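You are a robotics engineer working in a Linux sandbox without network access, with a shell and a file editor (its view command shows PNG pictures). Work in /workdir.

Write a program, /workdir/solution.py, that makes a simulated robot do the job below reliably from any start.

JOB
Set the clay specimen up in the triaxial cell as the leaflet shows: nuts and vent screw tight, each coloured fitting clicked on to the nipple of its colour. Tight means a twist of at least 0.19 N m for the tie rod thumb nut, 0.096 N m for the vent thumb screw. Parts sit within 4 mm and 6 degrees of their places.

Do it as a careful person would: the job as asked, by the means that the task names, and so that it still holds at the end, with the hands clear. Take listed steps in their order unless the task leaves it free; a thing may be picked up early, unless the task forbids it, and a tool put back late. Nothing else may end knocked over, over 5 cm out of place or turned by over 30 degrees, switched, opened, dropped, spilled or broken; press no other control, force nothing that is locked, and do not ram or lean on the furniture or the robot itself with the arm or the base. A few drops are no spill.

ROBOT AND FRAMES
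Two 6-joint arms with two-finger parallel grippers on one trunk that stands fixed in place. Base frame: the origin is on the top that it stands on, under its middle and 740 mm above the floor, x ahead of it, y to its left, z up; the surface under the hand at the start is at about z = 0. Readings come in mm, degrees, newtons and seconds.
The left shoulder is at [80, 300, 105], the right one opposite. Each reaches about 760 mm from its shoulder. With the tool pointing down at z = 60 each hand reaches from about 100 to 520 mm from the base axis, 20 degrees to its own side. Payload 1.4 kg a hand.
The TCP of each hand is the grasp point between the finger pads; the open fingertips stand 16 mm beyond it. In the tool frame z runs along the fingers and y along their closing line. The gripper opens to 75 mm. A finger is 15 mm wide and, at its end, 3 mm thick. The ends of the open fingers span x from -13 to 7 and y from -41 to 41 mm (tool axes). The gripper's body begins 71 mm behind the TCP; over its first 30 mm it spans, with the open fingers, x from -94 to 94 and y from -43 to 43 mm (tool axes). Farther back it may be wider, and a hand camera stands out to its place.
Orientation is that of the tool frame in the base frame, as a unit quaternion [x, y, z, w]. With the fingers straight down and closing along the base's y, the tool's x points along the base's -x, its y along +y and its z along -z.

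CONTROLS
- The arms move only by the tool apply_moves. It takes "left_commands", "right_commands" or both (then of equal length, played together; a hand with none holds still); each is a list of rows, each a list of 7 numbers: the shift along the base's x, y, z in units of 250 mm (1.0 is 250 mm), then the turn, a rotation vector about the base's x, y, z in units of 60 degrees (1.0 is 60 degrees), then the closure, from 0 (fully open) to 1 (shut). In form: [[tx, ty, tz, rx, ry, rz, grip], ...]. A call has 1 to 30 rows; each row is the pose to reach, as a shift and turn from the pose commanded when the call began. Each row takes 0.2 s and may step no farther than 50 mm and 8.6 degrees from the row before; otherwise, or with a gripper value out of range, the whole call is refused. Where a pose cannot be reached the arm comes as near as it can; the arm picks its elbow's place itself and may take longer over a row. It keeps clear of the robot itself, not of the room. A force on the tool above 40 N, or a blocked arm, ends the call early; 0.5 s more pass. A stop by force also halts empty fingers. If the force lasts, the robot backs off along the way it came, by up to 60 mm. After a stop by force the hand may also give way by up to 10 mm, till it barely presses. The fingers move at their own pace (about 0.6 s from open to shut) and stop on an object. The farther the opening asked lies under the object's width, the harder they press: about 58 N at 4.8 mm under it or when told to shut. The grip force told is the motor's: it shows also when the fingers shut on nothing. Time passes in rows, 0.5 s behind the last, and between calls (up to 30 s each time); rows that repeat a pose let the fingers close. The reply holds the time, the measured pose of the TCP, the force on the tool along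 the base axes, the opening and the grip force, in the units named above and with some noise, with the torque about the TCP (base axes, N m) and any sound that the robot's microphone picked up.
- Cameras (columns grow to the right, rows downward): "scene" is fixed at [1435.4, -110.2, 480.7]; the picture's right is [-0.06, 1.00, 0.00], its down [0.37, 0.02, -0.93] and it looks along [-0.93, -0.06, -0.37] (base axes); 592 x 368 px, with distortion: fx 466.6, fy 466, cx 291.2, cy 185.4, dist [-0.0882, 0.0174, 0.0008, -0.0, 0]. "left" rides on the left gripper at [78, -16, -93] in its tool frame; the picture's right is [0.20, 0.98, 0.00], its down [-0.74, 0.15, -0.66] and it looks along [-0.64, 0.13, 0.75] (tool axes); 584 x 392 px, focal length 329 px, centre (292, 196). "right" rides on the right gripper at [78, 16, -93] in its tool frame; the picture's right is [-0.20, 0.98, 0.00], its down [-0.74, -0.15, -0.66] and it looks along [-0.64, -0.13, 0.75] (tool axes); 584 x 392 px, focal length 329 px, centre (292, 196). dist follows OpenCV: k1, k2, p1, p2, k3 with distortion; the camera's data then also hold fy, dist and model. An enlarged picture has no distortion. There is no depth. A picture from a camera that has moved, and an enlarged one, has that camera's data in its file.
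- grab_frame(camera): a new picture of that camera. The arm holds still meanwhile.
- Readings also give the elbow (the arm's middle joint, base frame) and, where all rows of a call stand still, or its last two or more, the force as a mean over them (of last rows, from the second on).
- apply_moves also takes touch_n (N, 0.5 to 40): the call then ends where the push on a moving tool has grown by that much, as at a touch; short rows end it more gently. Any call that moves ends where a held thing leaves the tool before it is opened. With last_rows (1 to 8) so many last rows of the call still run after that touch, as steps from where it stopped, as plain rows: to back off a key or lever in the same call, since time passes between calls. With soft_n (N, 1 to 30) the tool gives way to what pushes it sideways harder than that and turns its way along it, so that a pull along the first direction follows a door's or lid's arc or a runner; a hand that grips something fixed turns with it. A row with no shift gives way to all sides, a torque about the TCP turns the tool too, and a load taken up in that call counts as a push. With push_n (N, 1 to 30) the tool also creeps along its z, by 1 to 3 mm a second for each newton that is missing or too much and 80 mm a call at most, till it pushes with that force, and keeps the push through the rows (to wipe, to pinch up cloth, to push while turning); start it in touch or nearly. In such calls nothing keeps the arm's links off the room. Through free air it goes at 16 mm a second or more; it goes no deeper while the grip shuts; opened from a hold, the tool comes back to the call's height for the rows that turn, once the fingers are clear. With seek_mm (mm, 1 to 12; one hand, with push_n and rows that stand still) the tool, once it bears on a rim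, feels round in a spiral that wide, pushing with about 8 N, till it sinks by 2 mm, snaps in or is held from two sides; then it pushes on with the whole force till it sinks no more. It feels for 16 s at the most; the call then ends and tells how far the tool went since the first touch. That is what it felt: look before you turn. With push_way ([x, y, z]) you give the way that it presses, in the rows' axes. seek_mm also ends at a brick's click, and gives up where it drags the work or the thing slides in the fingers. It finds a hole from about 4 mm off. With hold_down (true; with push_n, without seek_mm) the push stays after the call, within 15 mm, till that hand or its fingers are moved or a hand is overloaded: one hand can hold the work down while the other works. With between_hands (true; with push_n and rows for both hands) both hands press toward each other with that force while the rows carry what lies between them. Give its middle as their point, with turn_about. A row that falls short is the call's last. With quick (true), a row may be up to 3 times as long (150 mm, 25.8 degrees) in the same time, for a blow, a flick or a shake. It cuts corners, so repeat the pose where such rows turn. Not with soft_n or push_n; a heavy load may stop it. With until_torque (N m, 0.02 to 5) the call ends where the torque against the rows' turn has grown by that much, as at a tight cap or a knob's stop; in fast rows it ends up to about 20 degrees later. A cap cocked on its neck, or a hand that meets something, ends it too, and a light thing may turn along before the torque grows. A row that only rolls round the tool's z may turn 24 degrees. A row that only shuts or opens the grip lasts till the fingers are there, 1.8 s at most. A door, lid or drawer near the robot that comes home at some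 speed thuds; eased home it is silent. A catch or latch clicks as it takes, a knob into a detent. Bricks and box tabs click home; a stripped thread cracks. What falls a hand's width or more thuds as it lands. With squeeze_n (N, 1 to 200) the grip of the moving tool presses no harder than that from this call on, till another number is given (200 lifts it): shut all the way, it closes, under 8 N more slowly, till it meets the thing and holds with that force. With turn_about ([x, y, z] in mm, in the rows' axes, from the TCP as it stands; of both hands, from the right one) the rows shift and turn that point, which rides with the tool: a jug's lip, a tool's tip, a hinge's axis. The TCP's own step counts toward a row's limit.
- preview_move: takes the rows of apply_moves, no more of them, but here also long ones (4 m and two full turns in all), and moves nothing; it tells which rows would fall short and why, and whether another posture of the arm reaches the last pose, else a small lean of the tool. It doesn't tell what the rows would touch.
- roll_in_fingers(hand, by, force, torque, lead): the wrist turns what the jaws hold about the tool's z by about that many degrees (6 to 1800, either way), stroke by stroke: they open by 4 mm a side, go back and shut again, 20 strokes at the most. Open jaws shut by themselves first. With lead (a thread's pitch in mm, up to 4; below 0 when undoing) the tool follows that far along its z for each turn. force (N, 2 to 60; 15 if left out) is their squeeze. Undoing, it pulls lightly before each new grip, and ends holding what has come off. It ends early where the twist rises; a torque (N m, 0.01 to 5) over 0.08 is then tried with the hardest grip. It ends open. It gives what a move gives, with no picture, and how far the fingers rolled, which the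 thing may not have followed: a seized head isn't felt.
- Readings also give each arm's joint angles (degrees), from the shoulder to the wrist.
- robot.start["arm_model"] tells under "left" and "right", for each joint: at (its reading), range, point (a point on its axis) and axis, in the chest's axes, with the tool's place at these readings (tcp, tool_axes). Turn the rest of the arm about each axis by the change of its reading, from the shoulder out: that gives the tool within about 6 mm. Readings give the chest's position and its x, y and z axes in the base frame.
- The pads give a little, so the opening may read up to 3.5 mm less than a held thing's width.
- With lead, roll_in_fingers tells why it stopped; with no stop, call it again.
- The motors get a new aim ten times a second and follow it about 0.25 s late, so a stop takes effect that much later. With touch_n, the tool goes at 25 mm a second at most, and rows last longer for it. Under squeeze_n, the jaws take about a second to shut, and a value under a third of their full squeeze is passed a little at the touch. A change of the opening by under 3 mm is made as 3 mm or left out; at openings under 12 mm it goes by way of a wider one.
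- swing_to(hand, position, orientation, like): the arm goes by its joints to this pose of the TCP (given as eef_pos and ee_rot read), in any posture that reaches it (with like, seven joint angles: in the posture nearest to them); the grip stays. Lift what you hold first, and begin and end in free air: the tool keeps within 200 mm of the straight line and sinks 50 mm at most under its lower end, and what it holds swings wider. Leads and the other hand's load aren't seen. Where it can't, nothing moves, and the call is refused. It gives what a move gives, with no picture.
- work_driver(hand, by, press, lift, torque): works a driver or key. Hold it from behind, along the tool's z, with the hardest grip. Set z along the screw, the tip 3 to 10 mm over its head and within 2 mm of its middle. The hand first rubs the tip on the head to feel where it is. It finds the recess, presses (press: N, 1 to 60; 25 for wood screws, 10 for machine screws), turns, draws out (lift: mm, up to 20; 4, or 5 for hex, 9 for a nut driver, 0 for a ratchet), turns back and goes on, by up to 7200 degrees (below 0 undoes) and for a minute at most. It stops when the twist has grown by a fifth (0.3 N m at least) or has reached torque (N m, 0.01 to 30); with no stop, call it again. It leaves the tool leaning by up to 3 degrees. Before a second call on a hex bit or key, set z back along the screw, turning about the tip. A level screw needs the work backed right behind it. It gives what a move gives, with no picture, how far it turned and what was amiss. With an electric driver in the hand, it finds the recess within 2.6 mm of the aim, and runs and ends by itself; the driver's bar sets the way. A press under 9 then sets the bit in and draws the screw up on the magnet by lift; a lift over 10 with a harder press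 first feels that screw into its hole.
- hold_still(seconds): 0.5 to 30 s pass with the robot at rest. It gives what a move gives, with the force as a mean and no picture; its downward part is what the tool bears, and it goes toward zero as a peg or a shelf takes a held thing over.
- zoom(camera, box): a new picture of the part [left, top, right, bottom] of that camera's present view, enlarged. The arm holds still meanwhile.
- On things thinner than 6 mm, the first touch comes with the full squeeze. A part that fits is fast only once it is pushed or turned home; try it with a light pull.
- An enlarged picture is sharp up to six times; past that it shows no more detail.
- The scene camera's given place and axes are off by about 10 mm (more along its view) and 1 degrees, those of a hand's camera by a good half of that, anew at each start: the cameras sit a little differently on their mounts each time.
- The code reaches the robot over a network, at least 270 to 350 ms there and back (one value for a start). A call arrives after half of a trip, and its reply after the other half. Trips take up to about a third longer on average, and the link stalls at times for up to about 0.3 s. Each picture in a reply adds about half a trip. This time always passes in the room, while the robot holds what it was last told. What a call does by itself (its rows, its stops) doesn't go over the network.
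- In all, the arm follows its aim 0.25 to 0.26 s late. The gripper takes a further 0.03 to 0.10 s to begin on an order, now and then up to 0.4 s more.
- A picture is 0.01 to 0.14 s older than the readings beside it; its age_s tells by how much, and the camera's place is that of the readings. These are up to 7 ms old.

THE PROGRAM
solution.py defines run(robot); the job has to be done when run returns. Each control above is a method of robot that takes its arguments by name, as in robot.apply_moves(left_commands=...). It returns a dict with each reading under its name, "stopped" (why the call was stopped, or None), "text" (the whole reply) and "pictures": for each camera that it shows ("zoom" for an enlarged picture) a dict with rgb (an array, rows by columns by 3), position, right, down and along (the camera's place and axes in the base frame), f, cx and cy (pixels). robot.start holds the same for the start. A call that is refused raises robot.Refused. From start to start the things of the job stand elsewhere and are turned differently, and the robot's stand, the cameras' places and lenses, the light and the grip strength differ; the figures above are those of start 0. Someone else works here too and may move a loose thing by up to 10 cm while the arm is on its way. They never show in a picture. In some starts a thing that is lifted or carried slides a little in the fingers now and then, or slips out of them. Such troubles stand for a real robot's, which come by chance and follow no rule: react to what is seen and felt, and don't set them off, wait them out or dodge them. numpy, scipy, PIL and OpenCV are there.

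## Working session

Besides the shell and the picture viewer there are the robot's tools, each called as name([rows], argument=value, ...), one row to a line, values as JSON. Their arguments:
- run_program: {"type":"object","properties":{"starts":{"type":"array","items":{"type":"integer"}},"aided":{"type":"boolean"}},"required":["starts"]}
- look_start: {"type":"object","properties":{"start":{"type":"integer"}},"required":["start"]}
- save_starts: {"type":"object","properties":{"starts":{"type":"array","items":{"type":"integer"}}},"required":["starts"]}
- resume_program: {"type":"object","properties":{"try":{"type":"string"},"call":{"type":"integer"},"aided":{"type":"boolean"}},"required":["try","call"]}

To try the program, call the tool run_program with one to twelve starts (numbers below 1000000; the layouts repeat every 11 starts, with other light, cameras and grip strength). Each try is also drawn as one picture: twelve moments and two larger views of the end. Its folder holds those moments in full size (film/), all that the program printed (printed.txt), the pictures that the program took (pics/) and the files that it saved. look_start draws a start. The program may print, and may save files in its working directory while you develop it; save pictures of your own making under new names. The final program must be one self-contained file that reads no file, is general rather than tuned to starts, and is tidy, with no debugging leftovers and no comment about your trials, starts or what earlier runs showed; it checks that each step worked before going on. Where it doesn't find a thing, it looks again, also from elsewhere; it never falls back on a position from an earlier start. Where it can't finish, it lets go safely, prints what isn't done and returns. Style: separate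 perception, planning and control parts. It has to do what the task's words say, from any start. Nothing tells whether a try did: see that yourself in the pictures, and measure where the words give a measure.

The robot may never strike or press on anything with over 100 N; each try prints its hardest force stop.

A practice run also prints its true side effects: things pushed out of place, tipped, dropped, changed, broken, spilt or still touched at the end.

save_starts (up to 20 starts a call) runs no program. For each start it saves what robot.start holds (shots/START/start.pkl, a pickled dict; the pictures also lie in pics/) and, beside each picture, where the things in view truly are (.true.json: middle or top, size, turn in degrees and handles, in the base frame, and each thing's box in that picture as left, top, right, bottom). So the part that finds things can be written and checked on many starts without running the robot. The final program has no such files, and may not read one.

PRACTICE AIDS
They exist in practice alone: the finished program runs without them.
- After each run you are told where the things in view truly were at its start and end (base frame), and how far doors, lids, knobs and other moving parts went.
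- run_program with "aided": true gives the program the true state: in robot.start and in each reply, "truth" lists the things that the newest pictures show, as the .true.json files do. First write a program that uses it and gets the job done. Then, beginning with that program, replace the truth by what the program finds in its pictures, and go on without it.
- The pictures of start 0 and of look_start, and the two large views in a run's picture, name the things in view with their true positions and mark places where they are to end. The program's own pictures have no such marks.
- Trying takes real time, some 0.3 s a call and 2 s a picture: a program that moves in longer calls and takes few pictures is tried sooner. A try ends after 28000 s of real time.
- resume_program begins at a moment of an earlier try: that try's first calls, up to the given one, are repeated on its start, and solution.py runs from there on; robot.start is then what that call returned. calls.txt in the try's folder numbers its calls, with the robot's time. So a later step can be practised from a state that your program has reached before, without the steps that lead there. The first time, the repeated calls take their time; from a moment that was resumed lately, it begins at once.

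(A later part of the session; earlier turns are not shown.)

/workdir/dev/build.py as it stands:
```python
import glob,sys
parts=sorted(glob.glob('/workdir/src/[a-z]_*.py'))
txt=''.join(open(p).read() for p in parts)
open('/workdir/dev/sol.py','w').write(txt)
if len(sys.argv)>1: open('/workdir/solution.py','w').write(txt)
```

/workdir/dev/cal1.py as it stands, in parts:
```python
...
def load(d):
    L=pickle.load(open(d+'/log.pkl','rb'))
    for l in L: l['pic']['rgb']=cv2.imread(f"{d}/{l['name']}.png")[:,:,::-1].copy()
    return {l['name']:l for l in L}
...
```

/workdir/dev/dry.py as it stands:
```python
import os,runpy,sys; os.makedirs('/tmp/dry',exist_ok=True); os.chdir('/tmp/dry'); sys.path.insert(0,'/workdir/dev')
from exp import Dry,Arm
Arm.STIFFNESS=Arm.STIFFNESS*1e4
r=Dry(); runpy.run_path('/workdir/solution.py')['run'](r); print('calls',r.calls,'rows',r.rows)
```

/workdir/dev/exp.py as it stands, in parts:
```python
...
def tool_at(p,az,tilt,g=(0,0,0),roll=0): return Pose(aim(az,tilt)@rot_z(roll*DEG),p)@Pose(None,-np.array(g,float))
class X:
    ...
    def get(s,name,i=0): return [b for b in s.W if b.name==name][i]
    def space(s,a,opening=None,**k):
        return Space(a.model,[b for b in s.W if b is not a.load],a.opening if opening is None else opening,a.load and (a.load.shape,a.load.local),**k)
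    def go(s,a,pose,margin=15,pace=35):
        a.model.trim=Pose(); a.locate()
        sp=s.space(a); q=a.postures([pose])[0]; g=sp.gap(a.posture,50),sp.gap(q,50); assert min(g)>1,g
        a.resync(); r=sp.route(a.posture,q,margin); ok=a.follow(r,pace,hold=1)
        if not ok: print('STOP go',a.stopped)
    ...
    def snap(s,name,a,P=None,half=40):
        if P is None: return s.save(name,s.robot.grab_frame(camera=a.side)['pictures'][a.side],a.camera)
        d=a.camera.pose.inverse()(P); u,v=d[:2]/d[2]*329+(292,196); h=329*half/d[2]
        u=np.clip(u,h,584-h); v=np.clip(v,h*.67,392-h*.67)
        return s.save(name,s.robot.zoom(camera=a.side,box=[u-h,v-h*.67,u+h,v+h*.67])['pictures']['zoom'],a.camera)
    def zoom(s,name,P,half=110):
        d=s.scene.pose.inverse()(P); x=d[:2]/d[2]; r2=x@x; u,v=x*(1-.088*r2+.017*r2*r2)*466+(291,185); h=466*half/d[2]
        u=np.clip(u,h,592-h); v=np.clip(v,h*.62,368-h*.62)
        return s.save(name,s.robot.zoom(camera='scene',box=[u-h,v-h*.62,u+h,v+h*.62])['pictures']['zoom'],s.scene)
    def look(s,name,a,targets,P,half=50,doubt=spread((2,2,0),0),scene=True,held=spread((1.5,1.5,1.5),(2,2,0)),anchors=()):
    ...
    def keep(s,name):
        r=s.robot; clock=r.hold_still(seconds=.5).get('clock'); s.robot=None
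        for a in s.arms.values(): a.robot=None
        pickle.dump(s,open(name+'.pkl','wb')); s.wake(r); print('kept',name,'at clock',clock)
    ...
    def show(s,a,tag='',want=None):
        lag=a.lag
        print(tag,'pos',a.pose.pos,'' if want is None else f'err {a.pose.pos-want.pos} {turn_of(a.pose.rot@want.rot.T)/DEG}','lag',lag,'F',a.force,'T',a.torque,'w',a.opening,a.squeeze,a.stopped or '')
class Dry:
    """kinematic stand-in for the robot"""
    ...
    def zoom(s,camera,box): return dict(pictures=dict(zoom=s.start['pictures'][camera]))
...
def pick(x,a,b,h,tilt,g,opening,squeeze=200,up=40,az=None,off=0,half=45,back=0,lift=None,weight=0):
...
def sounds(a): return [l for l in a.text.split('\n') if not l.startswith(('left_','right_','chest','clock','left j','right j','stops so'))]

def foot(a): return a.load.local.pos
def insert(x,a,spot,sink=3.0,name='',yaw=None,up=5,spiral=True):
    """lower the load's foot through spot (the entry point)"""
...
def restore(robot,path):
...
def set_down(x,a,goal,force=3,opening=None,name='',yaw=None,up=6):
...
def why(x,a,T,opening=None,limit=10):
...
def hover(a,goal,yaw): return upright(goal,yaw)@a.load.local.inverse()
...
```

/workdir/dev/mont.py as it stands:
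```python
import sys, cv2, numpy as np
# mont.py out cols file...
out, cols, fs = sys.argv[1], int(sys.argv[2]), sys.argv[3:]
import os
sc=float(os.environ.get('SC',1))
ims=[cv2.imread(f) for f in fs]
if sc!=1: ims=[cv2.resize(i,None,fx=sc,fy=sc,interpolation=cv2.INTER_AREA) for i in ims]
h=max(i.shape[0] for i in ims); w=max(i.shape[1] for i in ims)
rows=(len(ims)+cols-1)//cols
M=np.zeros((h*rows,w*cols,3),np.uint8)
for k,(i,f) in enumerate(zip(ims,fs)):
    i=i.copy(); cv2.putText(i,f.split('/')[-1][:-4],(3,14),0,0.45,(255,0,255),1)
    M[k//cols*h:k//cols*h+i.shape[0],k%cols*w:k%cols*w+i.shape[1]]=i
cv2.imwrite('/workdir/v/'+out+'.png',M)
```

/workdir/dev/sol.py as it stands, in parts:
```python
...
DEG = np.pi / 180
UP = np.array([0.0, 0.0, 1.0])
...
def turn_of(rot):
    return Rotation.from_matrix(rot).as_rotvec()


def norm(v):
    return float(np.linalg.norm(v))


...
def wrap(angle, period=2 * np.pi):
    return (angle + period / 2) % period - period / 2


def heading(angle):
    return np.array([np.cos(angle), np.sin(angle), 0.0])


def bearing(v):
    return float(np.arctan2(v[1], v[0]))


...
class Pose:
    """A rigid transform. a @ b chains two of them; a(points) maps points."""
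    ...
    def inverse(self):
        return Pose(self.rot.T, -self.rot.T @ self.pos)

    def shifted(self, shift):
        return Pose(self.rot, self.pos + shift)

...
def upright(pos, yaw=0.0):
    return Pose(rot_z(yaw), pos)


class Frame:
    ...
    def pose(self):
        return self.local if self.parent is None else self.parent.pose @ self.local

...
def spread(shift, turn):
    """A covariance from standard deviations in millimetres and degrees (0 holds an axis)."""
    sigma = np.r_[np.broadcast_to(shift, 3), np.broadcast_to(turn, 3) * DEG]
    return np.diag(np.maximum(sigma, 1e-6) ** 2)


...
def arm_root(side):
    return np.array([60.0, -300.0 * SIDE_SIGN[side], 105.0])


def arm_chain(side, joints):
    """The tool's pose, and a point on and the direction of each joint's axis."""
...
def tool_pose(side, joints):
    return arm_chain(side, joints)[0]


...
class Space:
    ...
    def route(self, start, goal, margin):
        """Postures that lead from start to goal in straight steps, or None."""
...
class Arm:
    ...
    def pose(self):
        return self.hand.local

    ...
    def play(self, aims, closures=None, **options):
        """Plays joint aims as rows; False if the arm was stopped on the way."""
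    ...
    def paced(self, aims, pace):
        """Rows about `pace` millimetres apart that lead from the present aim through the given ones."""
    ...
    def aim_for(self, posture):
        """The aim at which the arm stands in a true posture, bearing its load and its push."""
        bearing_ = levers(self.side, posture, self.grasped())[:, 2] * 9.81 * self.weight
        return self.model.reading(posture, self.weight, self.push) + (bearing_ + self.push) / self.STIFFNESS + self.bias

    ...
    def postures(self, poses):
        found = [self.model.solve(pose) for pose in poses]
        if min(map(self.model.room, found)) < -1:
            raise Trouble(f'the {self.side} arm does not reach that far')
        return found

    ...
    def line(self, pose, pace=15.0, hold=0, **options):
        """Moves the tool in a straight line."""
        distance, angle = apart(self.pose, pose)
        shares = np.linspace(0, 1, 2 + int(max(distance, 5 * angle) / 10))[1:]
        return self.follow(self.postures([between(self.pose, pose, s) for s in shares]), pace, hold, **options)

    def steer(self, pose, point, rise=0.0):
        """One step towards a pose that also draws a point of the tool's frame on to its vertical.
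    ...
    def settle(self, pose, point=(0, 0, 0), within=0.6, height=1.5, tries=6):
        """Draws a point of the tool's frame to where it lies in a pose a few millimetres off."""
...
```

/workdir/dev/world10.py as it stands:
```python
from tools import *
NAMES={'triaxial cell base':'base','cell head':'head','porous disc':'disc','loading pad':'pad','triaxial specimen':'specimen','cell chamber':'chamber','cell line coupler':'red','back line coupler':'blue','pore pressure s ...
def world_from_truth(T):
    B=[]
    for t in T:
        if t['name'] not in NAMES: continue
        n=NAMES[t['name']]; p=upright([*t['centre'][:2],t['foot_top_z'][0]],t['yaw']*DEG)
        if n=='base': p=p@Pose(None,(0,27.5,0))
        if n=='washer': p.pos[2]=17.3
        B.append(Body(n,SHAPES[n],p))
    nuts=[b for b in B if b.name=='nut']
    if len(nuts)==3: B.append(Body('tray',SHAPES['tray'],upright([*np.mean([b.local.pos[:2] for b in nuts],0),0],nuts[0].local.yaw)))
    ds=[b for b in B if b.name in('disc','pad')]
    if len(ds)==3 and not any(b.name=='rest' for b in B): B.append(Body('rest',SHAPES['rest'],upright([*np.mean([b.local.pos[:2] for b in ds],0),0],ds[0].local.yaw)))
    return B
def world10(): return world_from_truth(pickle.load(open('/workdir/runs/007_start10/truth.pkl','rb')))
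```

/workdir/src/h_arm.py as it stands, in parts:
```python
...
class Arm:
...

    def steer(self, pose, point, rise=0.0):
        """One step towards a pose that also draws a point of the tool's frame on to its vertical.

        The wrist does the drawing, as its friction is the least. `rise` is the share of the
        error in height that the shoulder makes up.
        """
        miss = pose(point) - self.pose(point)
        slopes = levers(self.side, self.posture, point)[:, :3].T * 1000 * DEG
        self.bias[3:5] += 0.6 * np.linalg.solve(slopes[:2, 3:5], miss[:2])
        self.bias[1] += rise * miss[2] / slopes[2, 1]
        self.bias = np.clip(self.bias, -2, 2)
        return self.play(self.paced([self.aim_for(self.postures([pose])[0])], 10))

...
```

```bash
cd /workdir; export OMP_NUM_THREADS=1; tail -1 runs/034_start10/calls.txt; cat >> dev/exp.py <<'E'
CORNER=np.array([6.2,0,15.4])
def corner_g(tilt,up): return CORNER-up*np.array([np.sin(tilt*DEG),0,np.cos(tilt*DEG)])
def gap_az(x): return wrap(x.get('base').pose.yaw+(-90+120+180)*DEG)/DEG
def yaw_for(a,az):
    """load yaw that gives the hand's closing line the heading az+90"""
    y=a.load.local.inverse().rot[:,1]; return (az+90)*DEG-bearing(y)
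def stack(x,a,seat,anchors,name,rise=10,opening=44,force=2):
    base=x.get('base'); az=gap_az(x); f=heading(az*DEG); C=base.pose((0,0,seat)); b=a.load
    G=lambda: hover(a,C,yaw_for(a,az)); P=foot(a)
    print(why(x,a,G().shifted(UP*rise),limit=6))
    x.go(a,G().shifted(UP*rise-85*f),12,30); a.settle(G().shifted(UP*rise-85*f),P,1,2)
    x.look(name+'0',a,[],C-45*f,95,anchors=anchors,held=spread((1.5,.5,1.5),(2,6,0))); P=foot(a); print('  held',b.local.pos,b.pose.lean/DEG)
    for d in (80,72,64,56,48,40,32,24,16,8,0):
        T=G().shifted(UP*rise-d*f); a.steer(T,(-60,0,-60)); print('   ',d,(a.pose(P)-T(P)).round(1),(a.pose((-60,0,-60))-T((-60,0,-60))).round(1),a.lag,a.stopped or '')
    x.look(name+'1',a,[],C,60,anchors=anchors,held=spread((1,.5,1),(2,3,0))); print('  held',b.local.pos,b.pose.lean/DEG)
    set_down(x,a,C,force,opening,name,yaw_for(a,az),up=6); x.zoom(name+'2',C); x.snap(name+'2h',a)
    T=a.pose; a.line(T.shifted(UP*3-12*f),5); a.line(T.shifted(UP*12-40*f),8); a.line(T.shifted(UP*20-110*f),12); x.show(a,'out')
    x.look(name+'3',a,[b],C,70,anchors=anchors,doubt=spread((3,3,.5),(1,1,0))); print('  off',b.pose.pos-C)
E
cat > solution.py <<'E'
import sys; sys.path.insert(0,'/workdir/dev')
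from exp import *
def run(robot):
    x=restore(robot,'034_start10/s11'); a=x.R; rest=x.get('rest'); rest.local=upright((589,-235,0),190*DEG); base=x.get('base')
    d=x.get('disc',0); pick(x,a,d,4,44,corner_g(44,3),54,15,up=30,back=10,half=60,lift=40,weight=.02); x.keep('s12')
    stack(x,a,38,[base],'d1'); x.keep('s13')
E
timeout 200 python3 dev/dry.py
```

```text
358 540.6 s hold_still
  best az [0.2  5.   3.01 3.21]
at disc pos [ 651.95 -223.09   31.05] err [ 0.41  0.31 -1.34] [-0.03 -0.02 -0.  ] lag [ 0.  0. -0.  0.  0.  0.] F [ 1.5 -0.1  0.6] T [0.01 0.01 0.  ] w 54.0 0.0 
gripped pos [ 651.95 -223.09   31.05] err [ 0.41  0.31 -1.34] [-0.03 -0.02 -0.  ] lag [ 0.  0. -0.  0.  0.  0.] F [ 1.5 -0.1  0.6] T [0.01 0.01 0.  ] w 0.0 0.0 
lifted pos [ 651.36 -222.98   69.51] err [-0.58  0.11 -1.53] [-0.03  0.27  0.02] lag [ 0. -0.  0.  0.  0. -0.] F [ 1.5 -0.1  0.6] T [0.01 0.01 0.  ] w 0.0 0.0 
kept s12 at clock 0.0
[('room', 51.5), ('base', 'palm', 2.4), ('palm z', np.float64(63.3))]
  held [ 6.28  0.   14.85] 0.33774480270615176
    80 [ 4.4 -0.1  2. ] [2.5 0.2 1.9] [-0. -0.  0.  0. -0. -0.] 
    72 [9.2 0.4 5. ] [4.8 0.4 4.8] [ 0.  0.  0.  0. -0. -0.] 
    64 [ 9.3 -0.   5.1] [4.9 0.2 4.8] [-0.  0. -0.  0. -0. -0.] 
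    56 [ 9.3 -0.2  5.1] [4.9 0.  4.8] [ 0. -0.  0. -0. -0. -0.] 
    48 [ 9.3 -0.4  5.1] [ 4.9 -0.1  4.8] [-0. -0. -0. -0.  0. -0.] 
    40 [ 9.3 -0.6  5.1] [ 4.9 -0.2  4.8] [-0.  0. -0.  0. -0.  0.] 
    32 [ 9.3 -0.8  5.1] [ 4.9 -0.3  4.8] [ 0. -0.  0. -0.  0. -0.] 
    24 [ 9.3 -1.   5.1] [ 4.9 -0.5  4.8] [-0. -0.  0. -0. -0. -0.] 
    16 [ 9.2 -1.2  5.1] [ 4.9 -0.6  4.8] [-0. -0.  0. -0.  0. -0.] 
    8 [ 9.2 -1.4  5.1] [ 4.9 -0.7  4.8] [-0.  0.  0. -0. -0. -0.] 
    0 [ 9.2 -1.5  5. ] [ 4.9 -0.8  4.8] [-0. -0.  0.  0. -0. -0.] 
  held [ 6.28  0.   14.85] 2.485557916205184
 down d1 [[-0.2, 0.0, 4.0], [-0.1, -0.0, 2.6], [-0.0, -0.0, 1.1], [-0.0, -0.0, -0.4], [0.0, -0.0, -1.9]]
   pressed [ 0.11 -0.26 -0.01] lean 0.02787060804088312
   eased [-0.06 -0.16 -0.12]
open pos [ 387.25 -116.23   52.93] err [-0.05 -0.16 -0.12] [ 0.    0.04 -0.01] lag [-0.  0. -0.  0. -0. -0.] F [ 1.5 -0.1  0.6] T [0.01 0.01 0.  ] w 44.0 0.0 
out pos [ 277.28 -106.66   74.41]  lag [ 0. -0.  0. -0. -0.  0.] F [ 1.5 -0.1  0.6] T [0.01 0.01 0.  ] w 44.0 0.0 
  off [0. 0. 0.]
kept s13 at clock 0.0
calls 34 rows 97
```

```bash
cd /workdir; export OMP_NUM_THREADS=1; python3 - <<'E'
import re
p='src/h_arm.py'; s=open(p).read()
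s=s.replace("""    def steer(self, pose, point, rise=0.0):""","""    def steer(self, pose, point, rise=0.0, last=None):""").replace("""        miss = pose(point) - self.pose(point)
        slopes = levers""","""        miss = (last or pose)(point) - self.pose(point)
        slopes = levers""")
open(p,'w').write(s)
p='dev/exp.py'; s=open(p).read()
s=s.replace("""    for d in (80,72,64,56,48,40,32,24,16,8,0):
        T=G().shifted(UP*rise-d*f); a.steer(T,(-60,0,-60));""","""    T=G().shifted(UP*rise-85*f); a.settle(T,(-60,0,-60),.7,2)
    for d in (80,72,64,56,48,40,32,24,16,8,0):
        T0,T=T,G().shifted(UP*rise-d*f); a.steer(T,(-60,0,-60),.4,T0);""")
open(p,'w').write(s)
E
python3 dev/build.py; cat > dev/q8.py <<'E'
from top import *
x=restore(Dry(),'034_start10/s11'); a=x.R; rest=x.get('rest'); rest.local=upright((589,-235,0),190*DEG)
d=x.get('disc',0)
for t in (42,44,46,48):
  for az in (-20,-10,0,10,20,30): print(t,az,why(x,a,tool_at(d.pose.pos+UP*4,az,t,corner_g(t,3)),54,limit=7))
E
timeout 100 python3 dev/q8.py
```

```text
42 -20 [('room', -5.7), ('rest', 'f+', 6.7), ('palm z', np.float64(37.2))]
42 -10 [('room', -0.0), ('palm z', np.float64(37.2))]
42 0 [('room', 2.8), ('rest', 'f+', 6.9), ('rest', 'f-', 6.8), ('palm z', np.float64(37.2))]
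42 10 [('room', 3.4), ('pad', 'palm', 4.8), ('palm z', np.float64(37.2))]
42 20 [('room', 1.7), ('pad', 'palm', 6.9), ('rest', 'f+', 6.6), ('rest', 'f-', 7.0), ('palm z', np.float64(37.2))]
42 30 [('room', -2.6), ('palm z', np.float64(37.2))]
44 -20 [('room', -1.0), ('rest', 'f+', 6.9), ('palm z', np.float64(32.6))]
44 -10 [('room', 4.5), ('palm z', np.float64(32.6))]
44 0 [('room', 7.3), ('rest', 'f+', 7.0), ('rest', 'f-', 6.6), ('palm z', np.float64(32.6))]
44 10 [('room', 7.8), ('pad', 'palm', 0.8), ('palm z', np.float64(32.6))]
44 20 [('room', 6.1), ('pad', 'palm', 2.3), ('rest', 'f+', 6.4), ('palm z', np.float64(32.6))]
44 30 [('room', 2.0), ('pad', 'palm', 5.8), ('palm z', np.float64(32.6))]
46 -20 [('room', 3.3), ('palm z', np.float64(28.0))]
46 -10 [('room', 8.6), ('palm z', np.float64(28.0))]
46 0 [('room', 11.4), ('rest', 'f+', 6.8), ('rest', 'f-', 6.4), ('palm z', np.float64(28.0))]
46 10 [('room', 11.9), ('pad', 'palm', -2.7), ('palm z', np.float64(28.0))]
46 20 [('room', 10.2), ('pad', 'palm', -2.2), ('rest', 'f+', 6.3), ('palm z', np.float64(28.0))]
46 30 [('room', 6.2), ('pad', 'palm', 2.0), ('palm z', np.float64(28.0))]
48 -20 [('room', 7.2), ('palm z', np.float64(23.4))]
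48 -10 [('room', 12.4), ('palm z', np.float64(23.4))]
48 0 [('room', 15.1), ('rest', 'f+', 6.6), ('rest', 'f-', 6.3), ('palm z', np.float64(23.4))]
48 10 [('room', 15.6), ('pad', 'palm', -6.1), ('rest', 'palm', 6.5), ('palm z', np.float64(23.4))]
48 20 [('room', 14.0), ('pad', 'palm', -6.7), ('rest', 'f+', 6.3), ('palm z', np.float64(23.4))]
48 30 [('room', 10.0), ('pad', 'palm', -1.9), ('palm z', np.float64(23.4))]
```

```bash
cd /workdir; export OMP_NUM_THREADS=1; sed -i 's/pick(x,a,d,4,44,corner_g(44,3),54,15,up=30,/pick(x,a,d,4,45,corner_g(45,3),54,15,az=-8,up=30,/' solution.py; timeout 200 python3 dev/dry.py | tail -22
```

```text
[('room', 50.6), ('base', 'palm', 2.2), ('palm z', np.float64(61.5))]
  held [ 6.74  0.   15.49] 0.12444655919719573
    80 [-0.5  0.7 -0.6] [-0.7  0.7 -0.7] [-0.  0.  0.  0. -0.  0.] 
    72 [ 0.5 -0.1  0.3] [-0.4  0.2  0.2] [ 0. -0. -0.  0.  0.  0.] 
    64 [ 1.  -0.4  0.5] [-0.2  0.1  0.4] [ 0.  0. -0.  0. -0.  0.] 
    56 [ 1.1 -0.6  0.4] [-0.1  0.   0.3] [-0.  0. -0.  0. -0. -0.] 
    48 [ 1.2 -0.6  0.3] [-0.   0.   0.2] [-0.  0.  0.  0. -0. -0.] 
    40 [ 1.2 -0.7  0.2] [-0.   0.   0.1] [-0.  0. -0.  0.  0.  0.] 
    32 [ 1.1 -0.7  0.2] [-0.   0.   0.1] [-0. -0.  0.  0. -0. -0.] 
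    24 [ 1.1 -0.8  0.1] [-0.  0.  0.] [-0.  0. -0.  0. -0. -0.] 
    16 [ 1.1 -0.8  0.1] [-0.  0.  0.] [-0.  0. -0.  0. -0.  0.] 
    8 [ 1.1 -0.8  0.1] [-0.  0. -0.] [-0.  0. -0.  0. -0.  0.] 
    0 [ 1.1 -0.8  0.1] [-0.  0. -0.] [0. 0. 0. 0. 0. 0.] 
  held [ 6.74  0.   15.49] 0.789369719142039
 down d1 [[-0.1, 0.2, 3.8], [-0.1, 0.1, 2.3], [-0.0, 0.0, 0.9], [-0.0, -0.0, -0.6], [-0.0, -0.0, -2.1]]
   pressed [-0.22  0.35 -0.01] lean 0.026140184463132148
   eased [-0.39  0.45 -0.13]
open pos [ 386.51 -115.57   53.58] err [-0.38  0.44 -0.12] [0.   0.04 0.09] lag [-0. -0. -0.  0. -0. -0.] F [ 1.5 -0.1  0.6] T [0.01 0.01 0.  ] w 44.0 0.0 
out pos [ 276.58 -105.99   75.11]  lag [ 0. -0.  0.  0. -0.  0.] F [ 1.5 -0.1  0.6] T [0.01 0.01 0.  ] w 44.0 0.0 
  off [0. 0. 0.]
kept s13 at clock 0.0
calls 34 rows 93
```

resume_program(try="034_start10", call=358)

```text
start 10: the program ran to its end; ended at 636 s after 66 calls; force stops 0; side effects: none; picture: runs/035_start10/film.png
truly, at the start (base frame, mm): triaxial cell base middle [409.0, -94.0, 99.0], turned 145.0 degrees; porous disc middle [815.0, -264.0, 20.0], turned 128.0 degrees; porous disc middle [772.0, -209.0, 20.0], turned 128.0 degrees; triaxial specimen middle [648.0, -73.0, 38.0], turned 166.0 degrees; loading pad middle [729.0, -154.0, 24.0], turned 128.0 degrees; cell chamber middle [545.0, -268.0, 71.0], turned 119.0 degrees; cell head middle [668.0, -375.0, 18.0], turned 141.0 degrees; loading ram middle [123.0, 129.0, 53.0], turned 121.0 degrees; tie rod thumb nut middle [217.0, -26.0, 16.0], turned 121.0 degrees; tie rod thumb nut middle [186.0, 25.0, 16.0], turned 121.0 degrees; tie rod thumb nut middle [155.0, 76.0, 16.0], turned 121.0 degrees; vent thumb screw middle [183.0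, 166.0, 35.0], turned 121.0 degrees; cell line coupler middle [400.0, 222.0, 17.0], turned 120.0 degrees; back line coupler middle [493.0, 89.0, 17.0], turned 119.0 degrees; pore pressure sensor middle [453.0, 174.0, 25.0], turned 161.0 degrees; leaflet middle [466.0, -519.0, 133.0], turned 124.0 degrees
truly, at the end (base frame, mm): triaxial cell base middle [386.0, -100.0, 99.0], turned 138.0 degrees; porous disc middle [369.0, -121.0, 42.0], turned -178.0 degrees; porous disc middle [589.0, -235.0, 20.0], turned -170.0 degrees; triaxial specimen middle [526.0, 59.0, 38.0], turned 137.0 degrees; loading pad middle [520.0, -246.0, 24.0], turned -171.0 degrees; cell chamber middle [384.0, 118.0, 71.0], turned 166.0 degrees; cell head middle [668.0, -375.0, 18.0], turned 141.0 degrees; tie rod washer middle [277.0, 9.0, 19.0], turned 121.0 degrees; loading ram middle [123.0, 128.0, 53.0], turned 123.0 degrees; tie rod thumb nut middle [217.0, -27.0, 16.0], turned 121.0 degrees; tie rod thumb nut middle [186.0, 24.0, 16.0], turned 121.0 degrees; tie rod thumb nut middle [155.0, 76.0, 16.0], turned 121.0 degrees; vent thumb screw middle [183.0, 165.0, 35.0], turned 121.0 degrees; cell line coupler middle [475.0, -79.0, 44.0], turned 79.0 degrees; back line coupler middle [436.0, -44.0, 44.0], turned 103.0 degrees; pore pressure sensor middle [398.0, -10.0, 52.0], turned 134.0 degrees
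.  ] F [ 0.11 -0.06  0.42] T [-0.02  0.07  0.03] w 36.9 13.4 
lifted pos [ 650.91 -222.42   59.  ] err [ -1.04   0.17 -11.9 ] [-0.21  1.14  0.08] lag [-0.01 -0.98 -0.18  0.05  0.03  0.05] F [-3.54 -0.97 -1.1 ] T [0.   0.   0.01] w 36.9 13.5 
kept s12 at clock 563.0
[('room', 50.9), ('base', 'f+', 1.6), ('base', 'f-', 2.3), ('base', 'palm', 1.8), ('palm z', np.float64(60.6))]
  look d10 hand [-0.12 -0.44  0.28 -0.08 -0.28 -0.09] sd [0.05 0.03 0.07] [[0.97, 534.0], [0.97, 910.0]]
  look d10 disc [-0.14  0.15 -0.01 -0.62  0.24 -0.  ] sd [0.23 0.15 0.05] [[0.86, 114.0], [0.97, 66.0]]
  held [ 6.06 -0.1  15.04] 0.7496504697113051
    80 [-3.9  2.7  1.6] [-1.   2.3  1.7] [-0.39 -0.4   2.02 -1.75 -1.29 -2.3 ] 
    72 [-3.2 -0.4  1.5] [-0.6  0.1  1.6] [-0.19 -0.1   1.76 -1.68 -0.87 -1.91] 
    64 [-2.5 -0.8  1.8] [-0.2 -0.2  1.9] [-0.14  0.07  1.73 -1.7  -0.81 -1.91] 
    56 [-1.5 -0.2  0.4] [0.8 0.5 0.5] [-0.16 -0.22  1.82 -1.51 -0.97 -1.85] 
    48 [-3.  -1.  -0.5] [-0.4 -0.4 -0.4] [-0.2  -0.03  1.59 -1.48 -1.11 -2.2 ] 
    40 [-3.6 -0.8 -0.9] [-0.6  0.4 -0.8] [-0.36 -0.28  1.88 -2.08 -1.29 -2.19] 
    32 [-2.7  0.3  0.8] [-0.9  0.6  0.9] [-0.46  0.08  1.56 -1.52 -1.22 -2.46] 
    24 [-2.6 -0.6  0.8] [-0.7  0.5  0.9] [-0.51  0.03  1.7  -1.93 -1.19 -2.29] 
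    16 [-1.3 -1.3  0.3] [0.4 0.1 0.4] [-0.41 -0.15  1.84 -2.   -1.1  -2.3 ] 
    8 [-1.6 -1.4 -0.4] [-0.1  0.  -0.3] [-0.5  -0.11  1.63 -1.67 -1.4  -2.41] 
    0 [-2.6 -1.2 -0.5] [-1.1  0.4 -0.5] [-0.66 -0.01  1.48 -1.68 -1.54 -2.43] 
  look d11 hand [-0.68 -0.38  0.93 -0.23 -0.06  0.03] sd [0.04 0.02 0.06] [[0.81, 375.0], [0.93, 739.0]]
  look d11 disc [ 0.   -0.02 -0.06  0.62  0.16  0.  ] sd [0.18 0.12 0.04] [[0.93, 126.0], [0.95, 93.0]]
  held [ 6.11 -0.08 15.08] 1.3450339343219486
 down d1 [[0.5, 0.9, 5.8], [0.0, 0.9, 3.8], [-0.2, 0.2, 1.6], [-0.2, 0.4, 1.4], [-0.2, 0.4, 1.0]]
   pressed [0.37 0.32 1.68] lean 0.5727026714785394
   eased [1.37 0.79 2.2 ]
open pos [ 387.48 -117.01   55.61] err [ 0.64 -1.19  2.61] [-0.43  0.41 -1.81] lag [-0.15 -0.58  1.71 -2.6  -1.28 -1.74] F [-1.21 -1.39  0.3 ] T [ 0.03 -0.01  0.02] w 41.7 0.0 
out pos [ 285.25 -102.49   86.14]  lag [ 0.41 -0.71  2.32 -0.67 -0.61 -1.16] F [-0.3  0.7  0.3] T [ 0.05 -0.03 -0.01] w 43.8 0.1 
  look d13 hand [ 2.65  5.89  0.37 -0.96 -0.3   0.38] sd [0.12 0.06 0.13] [[0.36, 182.0], [0.2, 153.0]]
  look d13 disc [-0.66  5.63 -0.95 -1.12  1.19  0.  ] sd [0.2  0.09 0.05] [[0.39, 68.0], [0.66, 80.0]]
  off [ 1.73 -5.4  -0.95]
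kept s13 at clock 635.3
```

```bash
cd /workdir; head -8 runs/035_start10/printed.txt; cat runs/035_start10/calls.txt | sed -n '358,400p' | cut -c1-110 | tr '\n' ';'; python3 dev/mont.py a 3 runs/035_start10/d10_h.png runs/035_start10/d10_s.png runs/035_start10/d11_h.png runs/035_start10/d11_s.png runs/035_start10/d12.png runs/035_start10/d12h.png
```

```text
  look pickdisc6 hand [ 0.63  0.01  1.12  0.04 -0.25  0.19] sd [0.16 0.04 0.14] [[0.86, 171.0], [0.89, 213.0]]
  look pickdisc6 disc [-0.42  0.08 -0.    0.    0.   -0.  ] sd [0.17 0.06 0.  ] [[0.86, 171.0], [0.85, 116.0]]
at disc pos [ 652.08 -221.9    32.26] err [ 0.34  0.06 -0.02] [-0.1  -0.18 -0.22] lag [ 0.01  0.43 -0.22  0.29  0.34 -0.16] F [ 0.9  0.6 -0.2] T [ 0.05  0.05 -0.03] w 54.0 0.0 
gripped pos [ 651.94 -222.6    30.89] err [ 0.21 -0.64 -1.38] [-0.36 -0.1  -0.24] lag [ 0.01  0.34 -0.32  0.4   0.11 -0.  ] F [ 0.11 -0.06  0.42] T [-0.02  0.07  0.03] w 36.9 13.4 
lifted pos [ 650.91 -222.42   59.  ] err [ -1.04   0.17 -11.9 ] [-0.21  1.14  0.08] lag [-0.01 -0.98 -0.18  0.05  0.03  0.05] F [-3.54 -0.97 -1.1 ] T [0.   0.   0.01] w 36.9 13.5 
kept s12 at clock 563.0
[('room', 50.9), ('base', 'f+', 1.6), ('base', 'f-', 2.3), ('base', 'palm', 1.8), ('palm z', np.float64(60.6))]
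  look d10 hand [-0.12 -0.44  0.28 -0.08 -0.28 -0.09] sd [0.05 0.03 0.07] [[0.97, 534.0], [0.97, 910.0]]
358 540.6 s hold_still;359 542.3 s apply_moves;360 545.1 s apply_moves;361 547.0 s hold_still;362 547.4 s zoom;363 548.2 s zoom;364 549.9 s apply_moves;365 551.4 s apply_moves;366 552.6 s apply_moves;367 553.7 s apply_moves;368 554.8 s apply_moves;369 555.9 s apply_moves;370 559.3 s apply_moves;371 561.6 s apply_moves;372 563.0 s hold_still;373 571.3 s apply_moves;374 574.2 s apply_moves;375 575.5 s apply_moves;376 576.7 s apply_moves;377 577.7 s apply_moves;378 579.6 s hold_still;379 580.0 s zoom;380 580.5 s zoom;381 582.4 s apply_moves;382 583.4 s apply_moves;383 584.6 s apply_moves;384 585.6 s apply_moves;385 586.8 s apply_moves;386 587.9 s apply_moves;387 588.9 s apply_moves;388 590.0 s apply_moves;389 591.1 s apply_moves;390 592.3 s apply_moves;391 593.5 s apply_moves;392 594.5 s apply_moves;393 595.6 s apply_moves;394 596.7 s apply_moves;395 597.8 s apply_moves;396 598.8 s apply_moves;397 600.0 s apply_moves;398 601.9 s hold_still;399 602.3 s zoom;400 603.0 s zoom;
```

View /workdir/v/a.png

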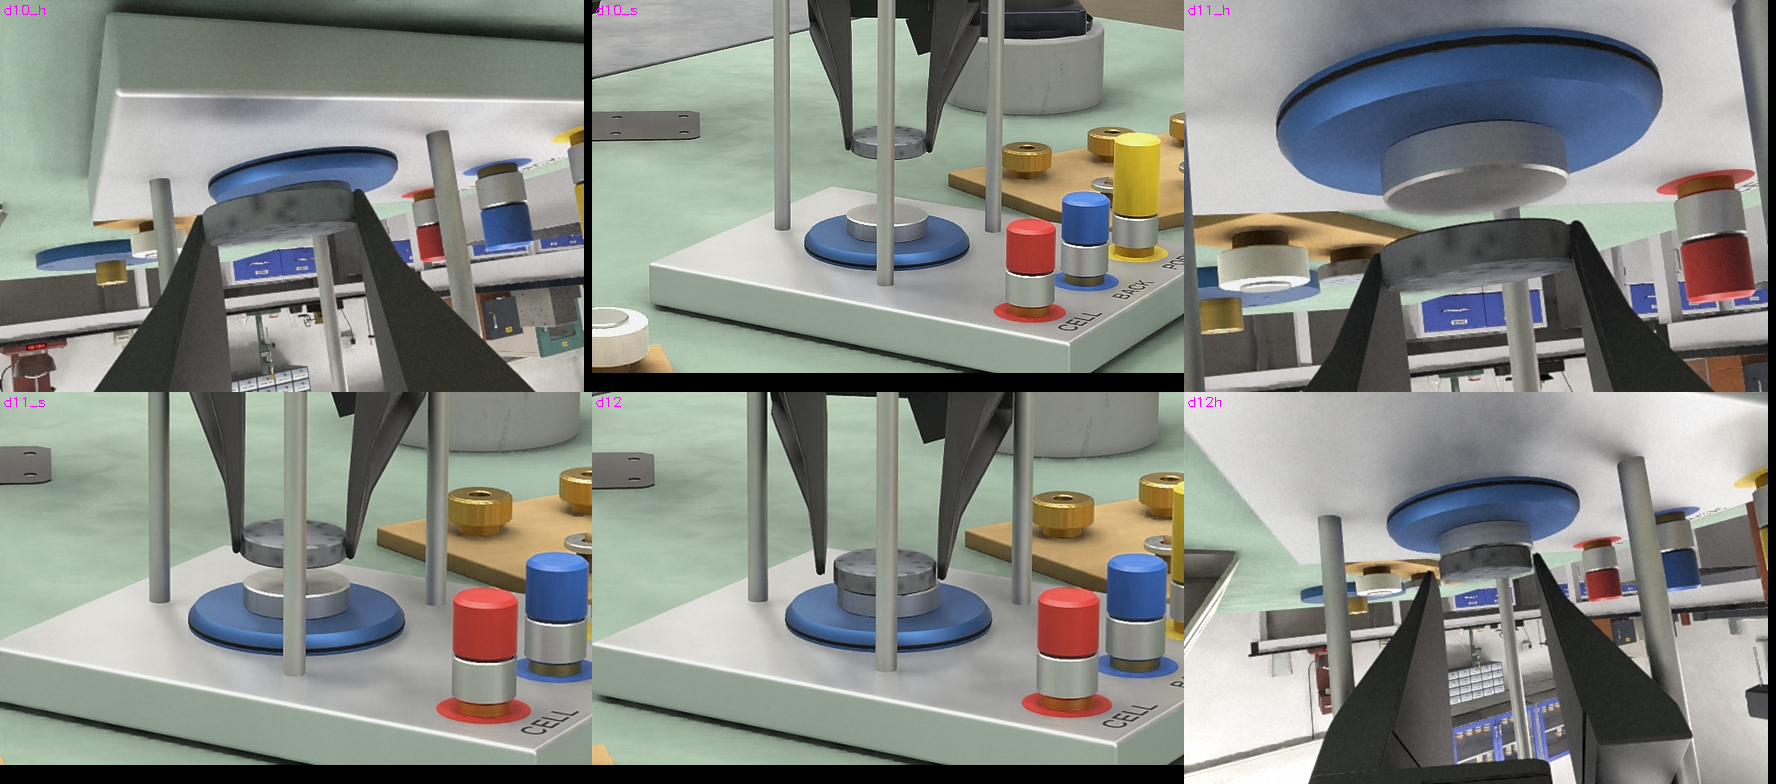

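```bash
cd /workdir; export OMP_NUM_THREADS=1; cat > solution.py <<'E'
import sys; sys.path.insert(0,'/workdir/dev')
from exp import *
def run(robot):
    x=restore(robot,'035_start10/s12'); a=x.R; base=x.get('base')
    old=a.note
    def note(r): old(r); print(sounds(a),'q',a.joints,'lag',a.lag)
    a.note=note
    az=gap_az(x); f=heading(az*DEG); G=hover(a,base.pose((0,0,48))-85*f,yaw_for(a,az))
    q=a.postures([G])[0]; r=x.space(a).route(a.posture,q,12); print(np.round(r,1))
    a.bias[:]=0
    rows=a.paced([a.aim_for(p) for p in r],30)
    for k in range(0,len(rows),5): a.play(rows[k:k+5]+rows[k:k+5][-1:]); print('   lag',a.lag, a.pose.pos)
E
timeout 200 python3 dev/dry.py | tail -2
```

```text
   lag [ 0. -0.  0.  0.  0.  0.] [ 301.8  -107.61   62.73]
calls 8 rows 47
```

resume_program(try="035_start10", call=372)

```text
start 10: the program ran to its end; ended at 581 s after 8 calls; force stops 0; side effects: tx disc0 is still touched; picture: runs/036_start10/film.png
truly, at the start (base frame, mm): triaxial cell base middle [409.0, -94.0, 99.0], turned 145.0 degrees; porous disc middle [815.0, -264.0, 20.0], turned 128.0 degrees; porous disc middle [772.0, -209.0, 20.0], turned 128.0 degrees; triaxial specimen middle [648.0, -73.0, 38.0], turned 166.0 degrees; loading pad middle [729.0, -154.0, 24.0], turned 128.0 degrees; cell chamber middle [545.0, -268.0, 71.0], turned 119.0 degrees; cell head middle [668.0, -375.0, 18.0], turned 141.0 degrees; loading ram middle [123.0, 129.0, 53.0], turned 121.0 degrees; tie rod thumb nut middle [217.0, -26.0, 16.0], turned 121.0 degrees; tie rod thumb nut middle [186.0, 25.0, 16.0], turned 121.0 degrees; tie rod thumb nut middle [155.0, 76.0, 16.0], turned 121.0 degrees; vent thumb screw middle [183.0, 166.0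, 35.0], turned 121.0 degrees; cell line coupler middle [400.0, 222.0, 17.0], turned 120.0 degrees; back line coupler middle [493.0, 89.0, 17.0], turned 119.0 degrees; pore pressure sensor middle [453.0, 174.0, 25.0], turned 161.0 degrees; leaflet middle [466.0, -519.0, 133.0], turned 124.0 degrees
truly, at the end (base frame, mm): triaxial cell base middle [409.0, -94.0, 99.0], turned 145.0 degrees; porous disc middle [313.0, -105.0, 61.0], turned -169.0 degrees; porous disc middle [589.0, -235.0, 20.0], turned -170.0 degrees; triaxial specimen middle [526.0, 59.0, 38.0], turned 137.0 degrees; loading pad middle [520.0, -246.0, 24.0], turned -171.0 degrees; cell chamber middle [384.0, 118.0, 71.0], turned 166.0 degrees; cell head middle [668.0, -375.0, 18.0], turned 141.0 degrees; loading ram middle [123.0, 128.0, 53.0], turned 123.0 degrees; tie rod thumb nut middle [217.0, -27.0, 16.0], turned 121.0 degrees; tie rod thumb nut middle [186.0, 24.0, 16.0], turned 121.0 degrees; tie rod thumb nut middle [155.0, 76.0, 16.0], turned 121.0 degrees; vent thumb screw middle [183.0, 165.0, 35.0], turned 121.0 degrees; cell line coupler middle [494.0, -64.0, 44.0], turned 86.0 degrees; back line coupler middle [452.0, -34.0, 44.0], turned 110.0 degrees; pore pressure sensor middle [410.0, -4.0, 52.0], turned 141.0 degrees; fittings rack middle [200.0, 68.0, 19.0], turned 121.0 degrees
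[[ 10.   48.9  60.6  29.  103.1  12.8]
 [ 22.   14.4  78.3  20.1 118.3  34.4]
 [ 35.  -20.3 104.6  31.7 126.7  42.8]
 [ 63.6 -30.2 153.1  31.  120.4   9.8]
 [ 51.6  -6.8 133.1  26.2 126.1  47.5]]
[] q [ 14.79  38.26  58.27  34.95 107.6   22.88] lag [ -5.87  18.9  -17.02   8.71  -7.22 -11.02]
   lag [ 0.08 -0.89 -1.4  -0.09  0.34  0.29] [ 624.47 -178.43  174.58]
[] q [ 21.72  13.72  74.88  28.66 115.15  34.32] lag [ -6.85  23.65 -18.01   6.2   -7.22 -11.14]
   lag [ 0.17 -0.47  0.64 -0.19  0.6   0.11] [ 545.15 -147.45  309.65]
[] q [ 30.48 -15.05  99.38  34.89 120.48  39.91] lag [ -8.59  28.29 -23.87  -6.42  -4.72  -5.48]
   lag [ 0.23 -0.5   0.85 -0.17  0.72  0.2 ] [ 399.37 -154.31  323.11]
[] q [ 39.16 -20.96 118.08  34.31 119.59  28.01] lag [ -8.45   5.41 -17.85   0.41   1.61  12.1 ]
   lag [ 0.15  0.08 -0.03 -0.02 -0.08 -0.21] [ 339.01 -135.47  218.4 ]
[] q [ 47.41 -24.89 135.23  33.42 117.38  14.72] lag [ -8.09   4.01 -17.19   0.87   2.13  13.09]
   lag [ 0.36  0.11 -0.04  0.07  0.06 -0.05] [ 275.11 -139.43  121.48]
["right hand out of reach, approached as far as the arm can: row 5 (row 5: the arm would meet the robot's body; short by 12.0 mm and 3.0 degrees)"] q [ 54.53 -27.61 149.11  32.74 115.83   3.9 ] lag [ -6.76   2.83 -13.91   0.74   1.61  10.76]
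   lag [ 1.22 -0.53  2.22 -0.09 -0.26 -1.19] [ 221.67 -163.01   50.59]
[] q [ 50.81 -15.23 138.19  32.05 119.68  26.41] lag [  4.95 -12.91  13.14   0.61  -4.12 -23.7 ]
   lag [ 0.13 -0.    1.53 -1.13 -0.34 -1.52] [ 259.27 -130.23   63.75]
[] q [ 47.25  -4.59 128.67  30.6  123.19  44.65] lag [  3.69 -10.64  11.04   0.32  -3.85 -19.76]
   lag [-0.18 -0.28  1.72 -1.07 -0.81 -1.96] [ 306.41 -103.13   70.81]
```

```bash
cd /workdir; export OMP_NUM_THREADS=1; cat > dev/q9.py <<'E'
from exp import *
for q in ([54.53,-27.61,149.11,32.74,115.83,3.9],[54.53+1.22-.15,-28.14+.3,151.33-1.7,32.65+1.07,115.57+.8,2.7+1.96]):
    T,pts,ax=arm_chain('right',np.array(q)); P=T(PALMS['right'].skin); r=np.hypot(*(P[:,:2]-arm_root('right')[:2]).T); i=r.argmin(); print(r[i],P[i],T.inverse()(P[i]))
    link=np.linspace(pts[1],pts[2],20); print('upper arm',np.linalg.norm(P[:,None]-link,axis=2).min(), 'wrist',np.linalg.norm(pts[4]-link,axis=1).min(),np.linalg.norm(pts[3]-link,axis=1).min())
E
python3 dev/q9.py; cat > solution.py <<'E'
import sys; sys.path.insert(0,'/workdir/dev')
from exp import *
import re
def run(robot):
    # where does the robot's own avoidance begin?
    chance=np.random.default_rng(1); out=[]
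    s=robot.start; P0=Pose(Rotation.from_quat(s['right_ee_rot']).as_matrix(),s['right_eef_pos'])
    for k in range(260):
        q=chance.uniform((-20,-45,110,0,50,-90),(100,15,170,80,130,90)); T=tool_pose('right',q)
        if T.pos[2]<20 or T(PALMS['right'].skin)[:,2].min()<10: continue
        r=robot.preview_move(right_commands=[[*((T.pos-P0.pos)/250),*(turn_of(T.rot@P0.rot.T)/(60*DEG)),0]])
        out.append((q,r['text']))
    pickle.dump(out,open('prev.pkl','wb')); print(len(out),out[0][1],out[1][1])
E
```

```text
64.34478837173826 [ 104.93 -253.94   74.3 ] [ 105.45    8.35 -105.4 ]
upper arm 52.44104152576717 wrist 174.91238698369457 177.27416028068455
59.30859139313996 [ 100.32 -256.5    73.69] [ 105.45    8.35 -105.4 ]
upper arm 48.19070395857282 wrist 171.37774326069444 175.63480955563148
```

run_program(starts=[10])

```text
start 10: the program ran to its end; ended at 69 s after 176 calls; force stops 0; side effects: none; picture: runs/037_start10/film.png
truly, at the start (base frame, mm): triaxial cell base middle [409.0, -94.0, 99.0], turned 145.0 degrees; porous disc middle [815.0, -264.0, 20.0], turned 128.0 degrees; porous disc middle [772.0, -209.0, 20.0], turned 128.0 degrees; triaxial specimen middle [648.0, -73.0, 38.0], turned 166.0 degrees; loading pad middle [729.0, -154.0, 24.0], turned 128.0 degrees; cell chamber middle [545.0, -268.0, 71.0], turned 119.0 degrees; cell head middle [668.0, -375.0, 18.0], turned 141.0 degrees; loading ram middle [123.0, 129.0, 53.0], turned 121.0 degrees; tie rod thumb nut middle [217.0, -26.0, 16.0], turned 121.0 degrees; tie rod thumb nut middle [186.0, 25.0, 16.0], turned 121.0 degrees; tie rod thumb nut middle [155.0, 76.0, 16.0], turned 121.0 degrees; vent thumb screw middle [183.0, 166.0, 35.0],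 turned 121.0 degrees; cell line coupler middle [400.0, 222.0, 17.0], turned 120.0 degrees; back line coupler middle [493.0, 89.0, 17.0], turned 119.0 degrees; pore pressure sensor middle [453.0, 174.0, 25.0], turned 161.0 degrees; leaflet middle [466.0, -519.0, 133.0], turned 124.0 degrees
truly, at the end (base frame, mm): triaxial cell base middle [409.0, -94.0, 99.0], turned 145.0 degrees; porous disc middle [815.0, -264.0, 20.0], turned 128.0 degrees; porous disc middle [772.0, -209.0, 20.0], turned 128.0 degrees; triaxial specimen middle [648.0, -73.0, 38.0], turned 166.0 degrees; loading pad middle [729.0, -154.0, 24.0], turned 128.0 degrees; cell chamber middle [545.0, -268.0, 71.0], turned 119.0 degrees; cell head middle [668.0, -375.0, 18.0], turned 141.0 degrees; loading ram middle [123.0, 129.0, 53.0], turned 121.0 degrees; tie rod thumb nut middle [217.0, -26.0, 16.0], turned 121.0 degrees; tie rod thumb nut middle [186.0, 25.0, 16.0], turned 121.0 degrees; tie rod thumb nut middle [155.0, 76.0, 16.0], turned 121.0 degrees; vent thumb screw middle [183.0, 166.0, 35.0], turned 121.0 degrees; cell line coupler middle [400.0, 222.0, 17.0], turned 120.0 degrees; back line coupler middle [493.0, 89.0, 17.0], turned 119.0 degrees; pore pressure sensor middle [453.0, 174.0, 25.0], turned 161.0 degrees; leaflet middle [466.0, -519.0, 133.0], turned 124.0 degrees
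176 every row is in reach every row is in reach
```

```bash
cd /workdir; export OMP_NUM_THREADS=1; cat > dev/q9.py <<'E'
from exp import *
out=pickle.load(open('/workdir/runs/037_start10/prev.pkl','rb')); rows=[]
for q,t in out:
    T,pts,ax=arm_chain('right',np.array(q)); P=T(PALMS['right'].skin); P=np.vstack([P]+[T(FINGERS[s].skin+(0,s*37,0)) for s in FINGERS])
    r=np.hypot(*(P[:,:2]-arm_root('right')[:2]).T); link=np.linspace(pts[1],pts[2],20)
    rows.append((r[P[:,2]<160].min() if (P[:,2]<160).any() else 999,np.linalg.norm(P[:,None]-link,axis=2).min(),np.hypot(P[:,0],P[:,1]).min(),'every' in t,q.round(),t[:150]))
rows.sort(key=lambda r:r[0])
for r in rows:
    if not r[3] or r[0]<90: print(np.round(r[:3]),r[3],r[4],r[5][:110] if not r[3] else '')
E
python3 dev/q9.py
```

```text
[  1.  10. 186.] False [  6.  -7. 158.  77.  62.  -3.] right hand would fall short: row 1 (row 1: the arm would meet the robot's body; short by 119.0 mm and 16.0 deg
[  1.   3. 157.] False [ 19.  12. 168.  79.  53.  59.] right hand would fall short: row 1 (row 1: joint 4 at its end (1 is at the shoulder); short by 391.0 mm and 90
[  2.   4. 199.] False [ 29. -16. 157.  77.  70. -65.] right hand would fall short: row 1 (row 1: the arm would meet the robot's body; short by 122.0 mm and 31.0 deg
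[  2.  20. 287.] False [  3. -40. 161.  69. 120.  -5.] right hand would fall short: row 1 (row 1: the arm would meet the robot's body; short by 134.0 mm and 12.0 deg
[  3.  18. 297.] False [  5. -11. 157.  74. 120. -66.] right hand would fall short: row 1 (row 1: the arm would meet the robot's body; short by 58.0 mm and 15.0 degr
[  3.   6. 193.] False [ 13. -31. 155.  77.  68.  12.] right hand would fall short: row 1 (row 1: the arm would meet the robot's body; short by 84.0 mm and 7.0 degre
[  3.   6. 215.] False [ 99.   8. 170.  76. 103. -35.] right hand would fall short: row 1 (row 1: joint 4 at its end (1 is at the shoulder); short by 222.0 mm and 12
[  3.  14. 127.] False [ 84.  10. 148.  78. 109.  59.] right hand would fall short: row 1 (row 1: the arm would meet the robot's body; short by 133.0 mm and 27.0 deg
[  4.   8. 142.] False [ 94.  -4. 153.  80.  68.  19.] right hand would fall short: row 1 (row 1: the arm would meet the robot's body; short by 171.0 mm and 34.0 deg
[  5.   5. 123.] False [ 86.  -4. 146.  80. 101. -20.] right hand would fall short: row 1 (row 1: the arm would meet the robot's body; short by 66.0 mm and 25.0 degr
[  6.   3. 150.] False [ 66. -16. 150.  75.  69. -17.] right hand would fall short: row 1 (row 1: the arm would meet the robot's body; short by 126.0 mm and 27.0 deg
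[ 12.  19. 136.] False [ 70. -37. 158.  67.  64.  23.] right hand would fall short: row 1 (row 1: the arm would meet the robot's body; short by 178.0 mm and 21.0 deg
[ 15.   7. 202.] False [  8. -43. 156.  76.  68. -61.] right hand would fall short: row 1 (row 1: the arm would meet the robot's body; short by 76.0 mm and 16.0 degr
[ 19.  21. 245.] False [ -7. -35. 152.  66. 101.  14.] right hand would fall short: row 1 (row 1: the arm would meet the robot's body; short by 70.0 mm and 5.0 degre
[ 26.  33. 265.] False [ 24. -14. 156.  63. 116. -38.] right hand would fall short: row 1 (row 1: the arm would meet the robot's body; short by 44.0 mm and 11.0 degr
[ 27.  15. 248.] False [ 32. -28. 149.  76. 114. -39.] right hand would fall short: row 1 (row 1: the arm would meet the robot's body; short by 35.0 mm and 10.0 degr
[ 33.  16. 286.] False [ 13. -42. 147.  50. 130.  18.] right hand would fall short: row 1 (row 1: the arm would meet the robot's body; short by 31.0 mm and 8.0 degre
[ 34.  20. 197.] False [ 20.  -6. 141.  80.  70.   9.] right hand would fall short: row 1 (row 1: the arm would meet the robot's body; short by 47.0 mm and 5.0 degre
[ 38.  29. 210.] False [ 16. -13. 136.  65.  57. -24.] right hand would fall short: row 1 (row 1: the arm would meet the robot's body; short by 24.0 mm and 4.0 degre
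[ 45.  42. 144.] False [ 60. -41. 140.  75.  66. -65.] right hand would fall short: row 1 (row 1: the arm would meet the robot's body; short by 39.0 mm and 15.0 degr
[ 49.  37. 326.] True [ -1. -19. 135.  66. 103. -17.] 
[ 58.  53. 102.] True [ 62. -19. 135.  57.  75.   2.] 
[ 62.  51. 183.] True [ 37.  -7. 133.  79.  82. -36.] 
[ 64.  45. 130.] False [ 42. -38. 147.  62.  99.  75.] right hand would fall short: row 1 (row 1: the arm would meet the robot's body; short by 15.0 mm and 2.0 degre
[ 65.  58. 209.] True [-11. -37. 155.  56.  65.  59.] 
[ 66.  51. 342.] True [ -7.  -7. 133.  58. 102. -12.] 
[ 68.  65. 204.] True [ 16. -17. 148.  55.  67.  17.] 
[ 69.  30. 239.] False [ 24. -37. 137.  79.  98.  14.] right hand would fall short: row 1 (row 1: the arm would meet the robot's body; short by 18.0 mm and 1.0 degre
[ 74.  57. 282.] True [ 13. -45. 149.  58. 117. -39.] 
[ 79.  68. 275.] True [ 15. -39. 154.  52.  99. -84.] 
[ 79.  63. 277.] True [  4. -30. 140.  42.  88.   7.] 
[ 81.  61. 254.] True [  6. -20. 138.  71.  75. -86.] 
[83. 79. 90.] False [ 75. -34. 159.  45.  58.  84.] right hand would fall short: row 1 (row 1: the arm would meet the robot's body; short by 159.0 mm and 11.0 deg
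[ 84.  66. 319.] True [ -3. -20. 142.  35.  98.  -0.] 
[ 88.  74. 106.] True [ 63.   5. 131.  76. 115.  86.] 
[104.  95.  30.] False [ 79. -25. 151.  17.  78. -21.] right hand would fall short: row 1 (row 1: the arm would meet the robot's body; short by 4.0 mm and 1.0 degree
[196. 150.   1.] False [ 76.  10. 114.  53.  54.  15.] right hand would fall short: row 1 (row 1: the arm would meet the robot's body; short by 50.0 mm and 7.0 degre
[203. 181.   3.] False [ 95.  -2. 142.  22.  63.  85.] right hand would fall short: row 1 (row 1: the arm would meet the robot's body; short by 115.0 mm and 7.0 degr
[246. 188.  13.] False [ 87. -20. 145.   2. 104.  75.] right hand would fall short: row 1 (row 1: the arm would meet the robot's body; short by 35.0 mm and 4.0 degre
[302. 249.   3.] False [ 97.   5. 111.  38.  97.  70.] right hand would fall short: row 1 (row 1: the arm would meet the robot's body; short by 95.0 mm and 6.0 degre
[999. 249.   2.] False [100. -30. 125.   6.  71.  47.] right hand would fall short: row 1 (row 1: the arm would meet the robot's body; short by 83.0 mm and 14.0 degr
```

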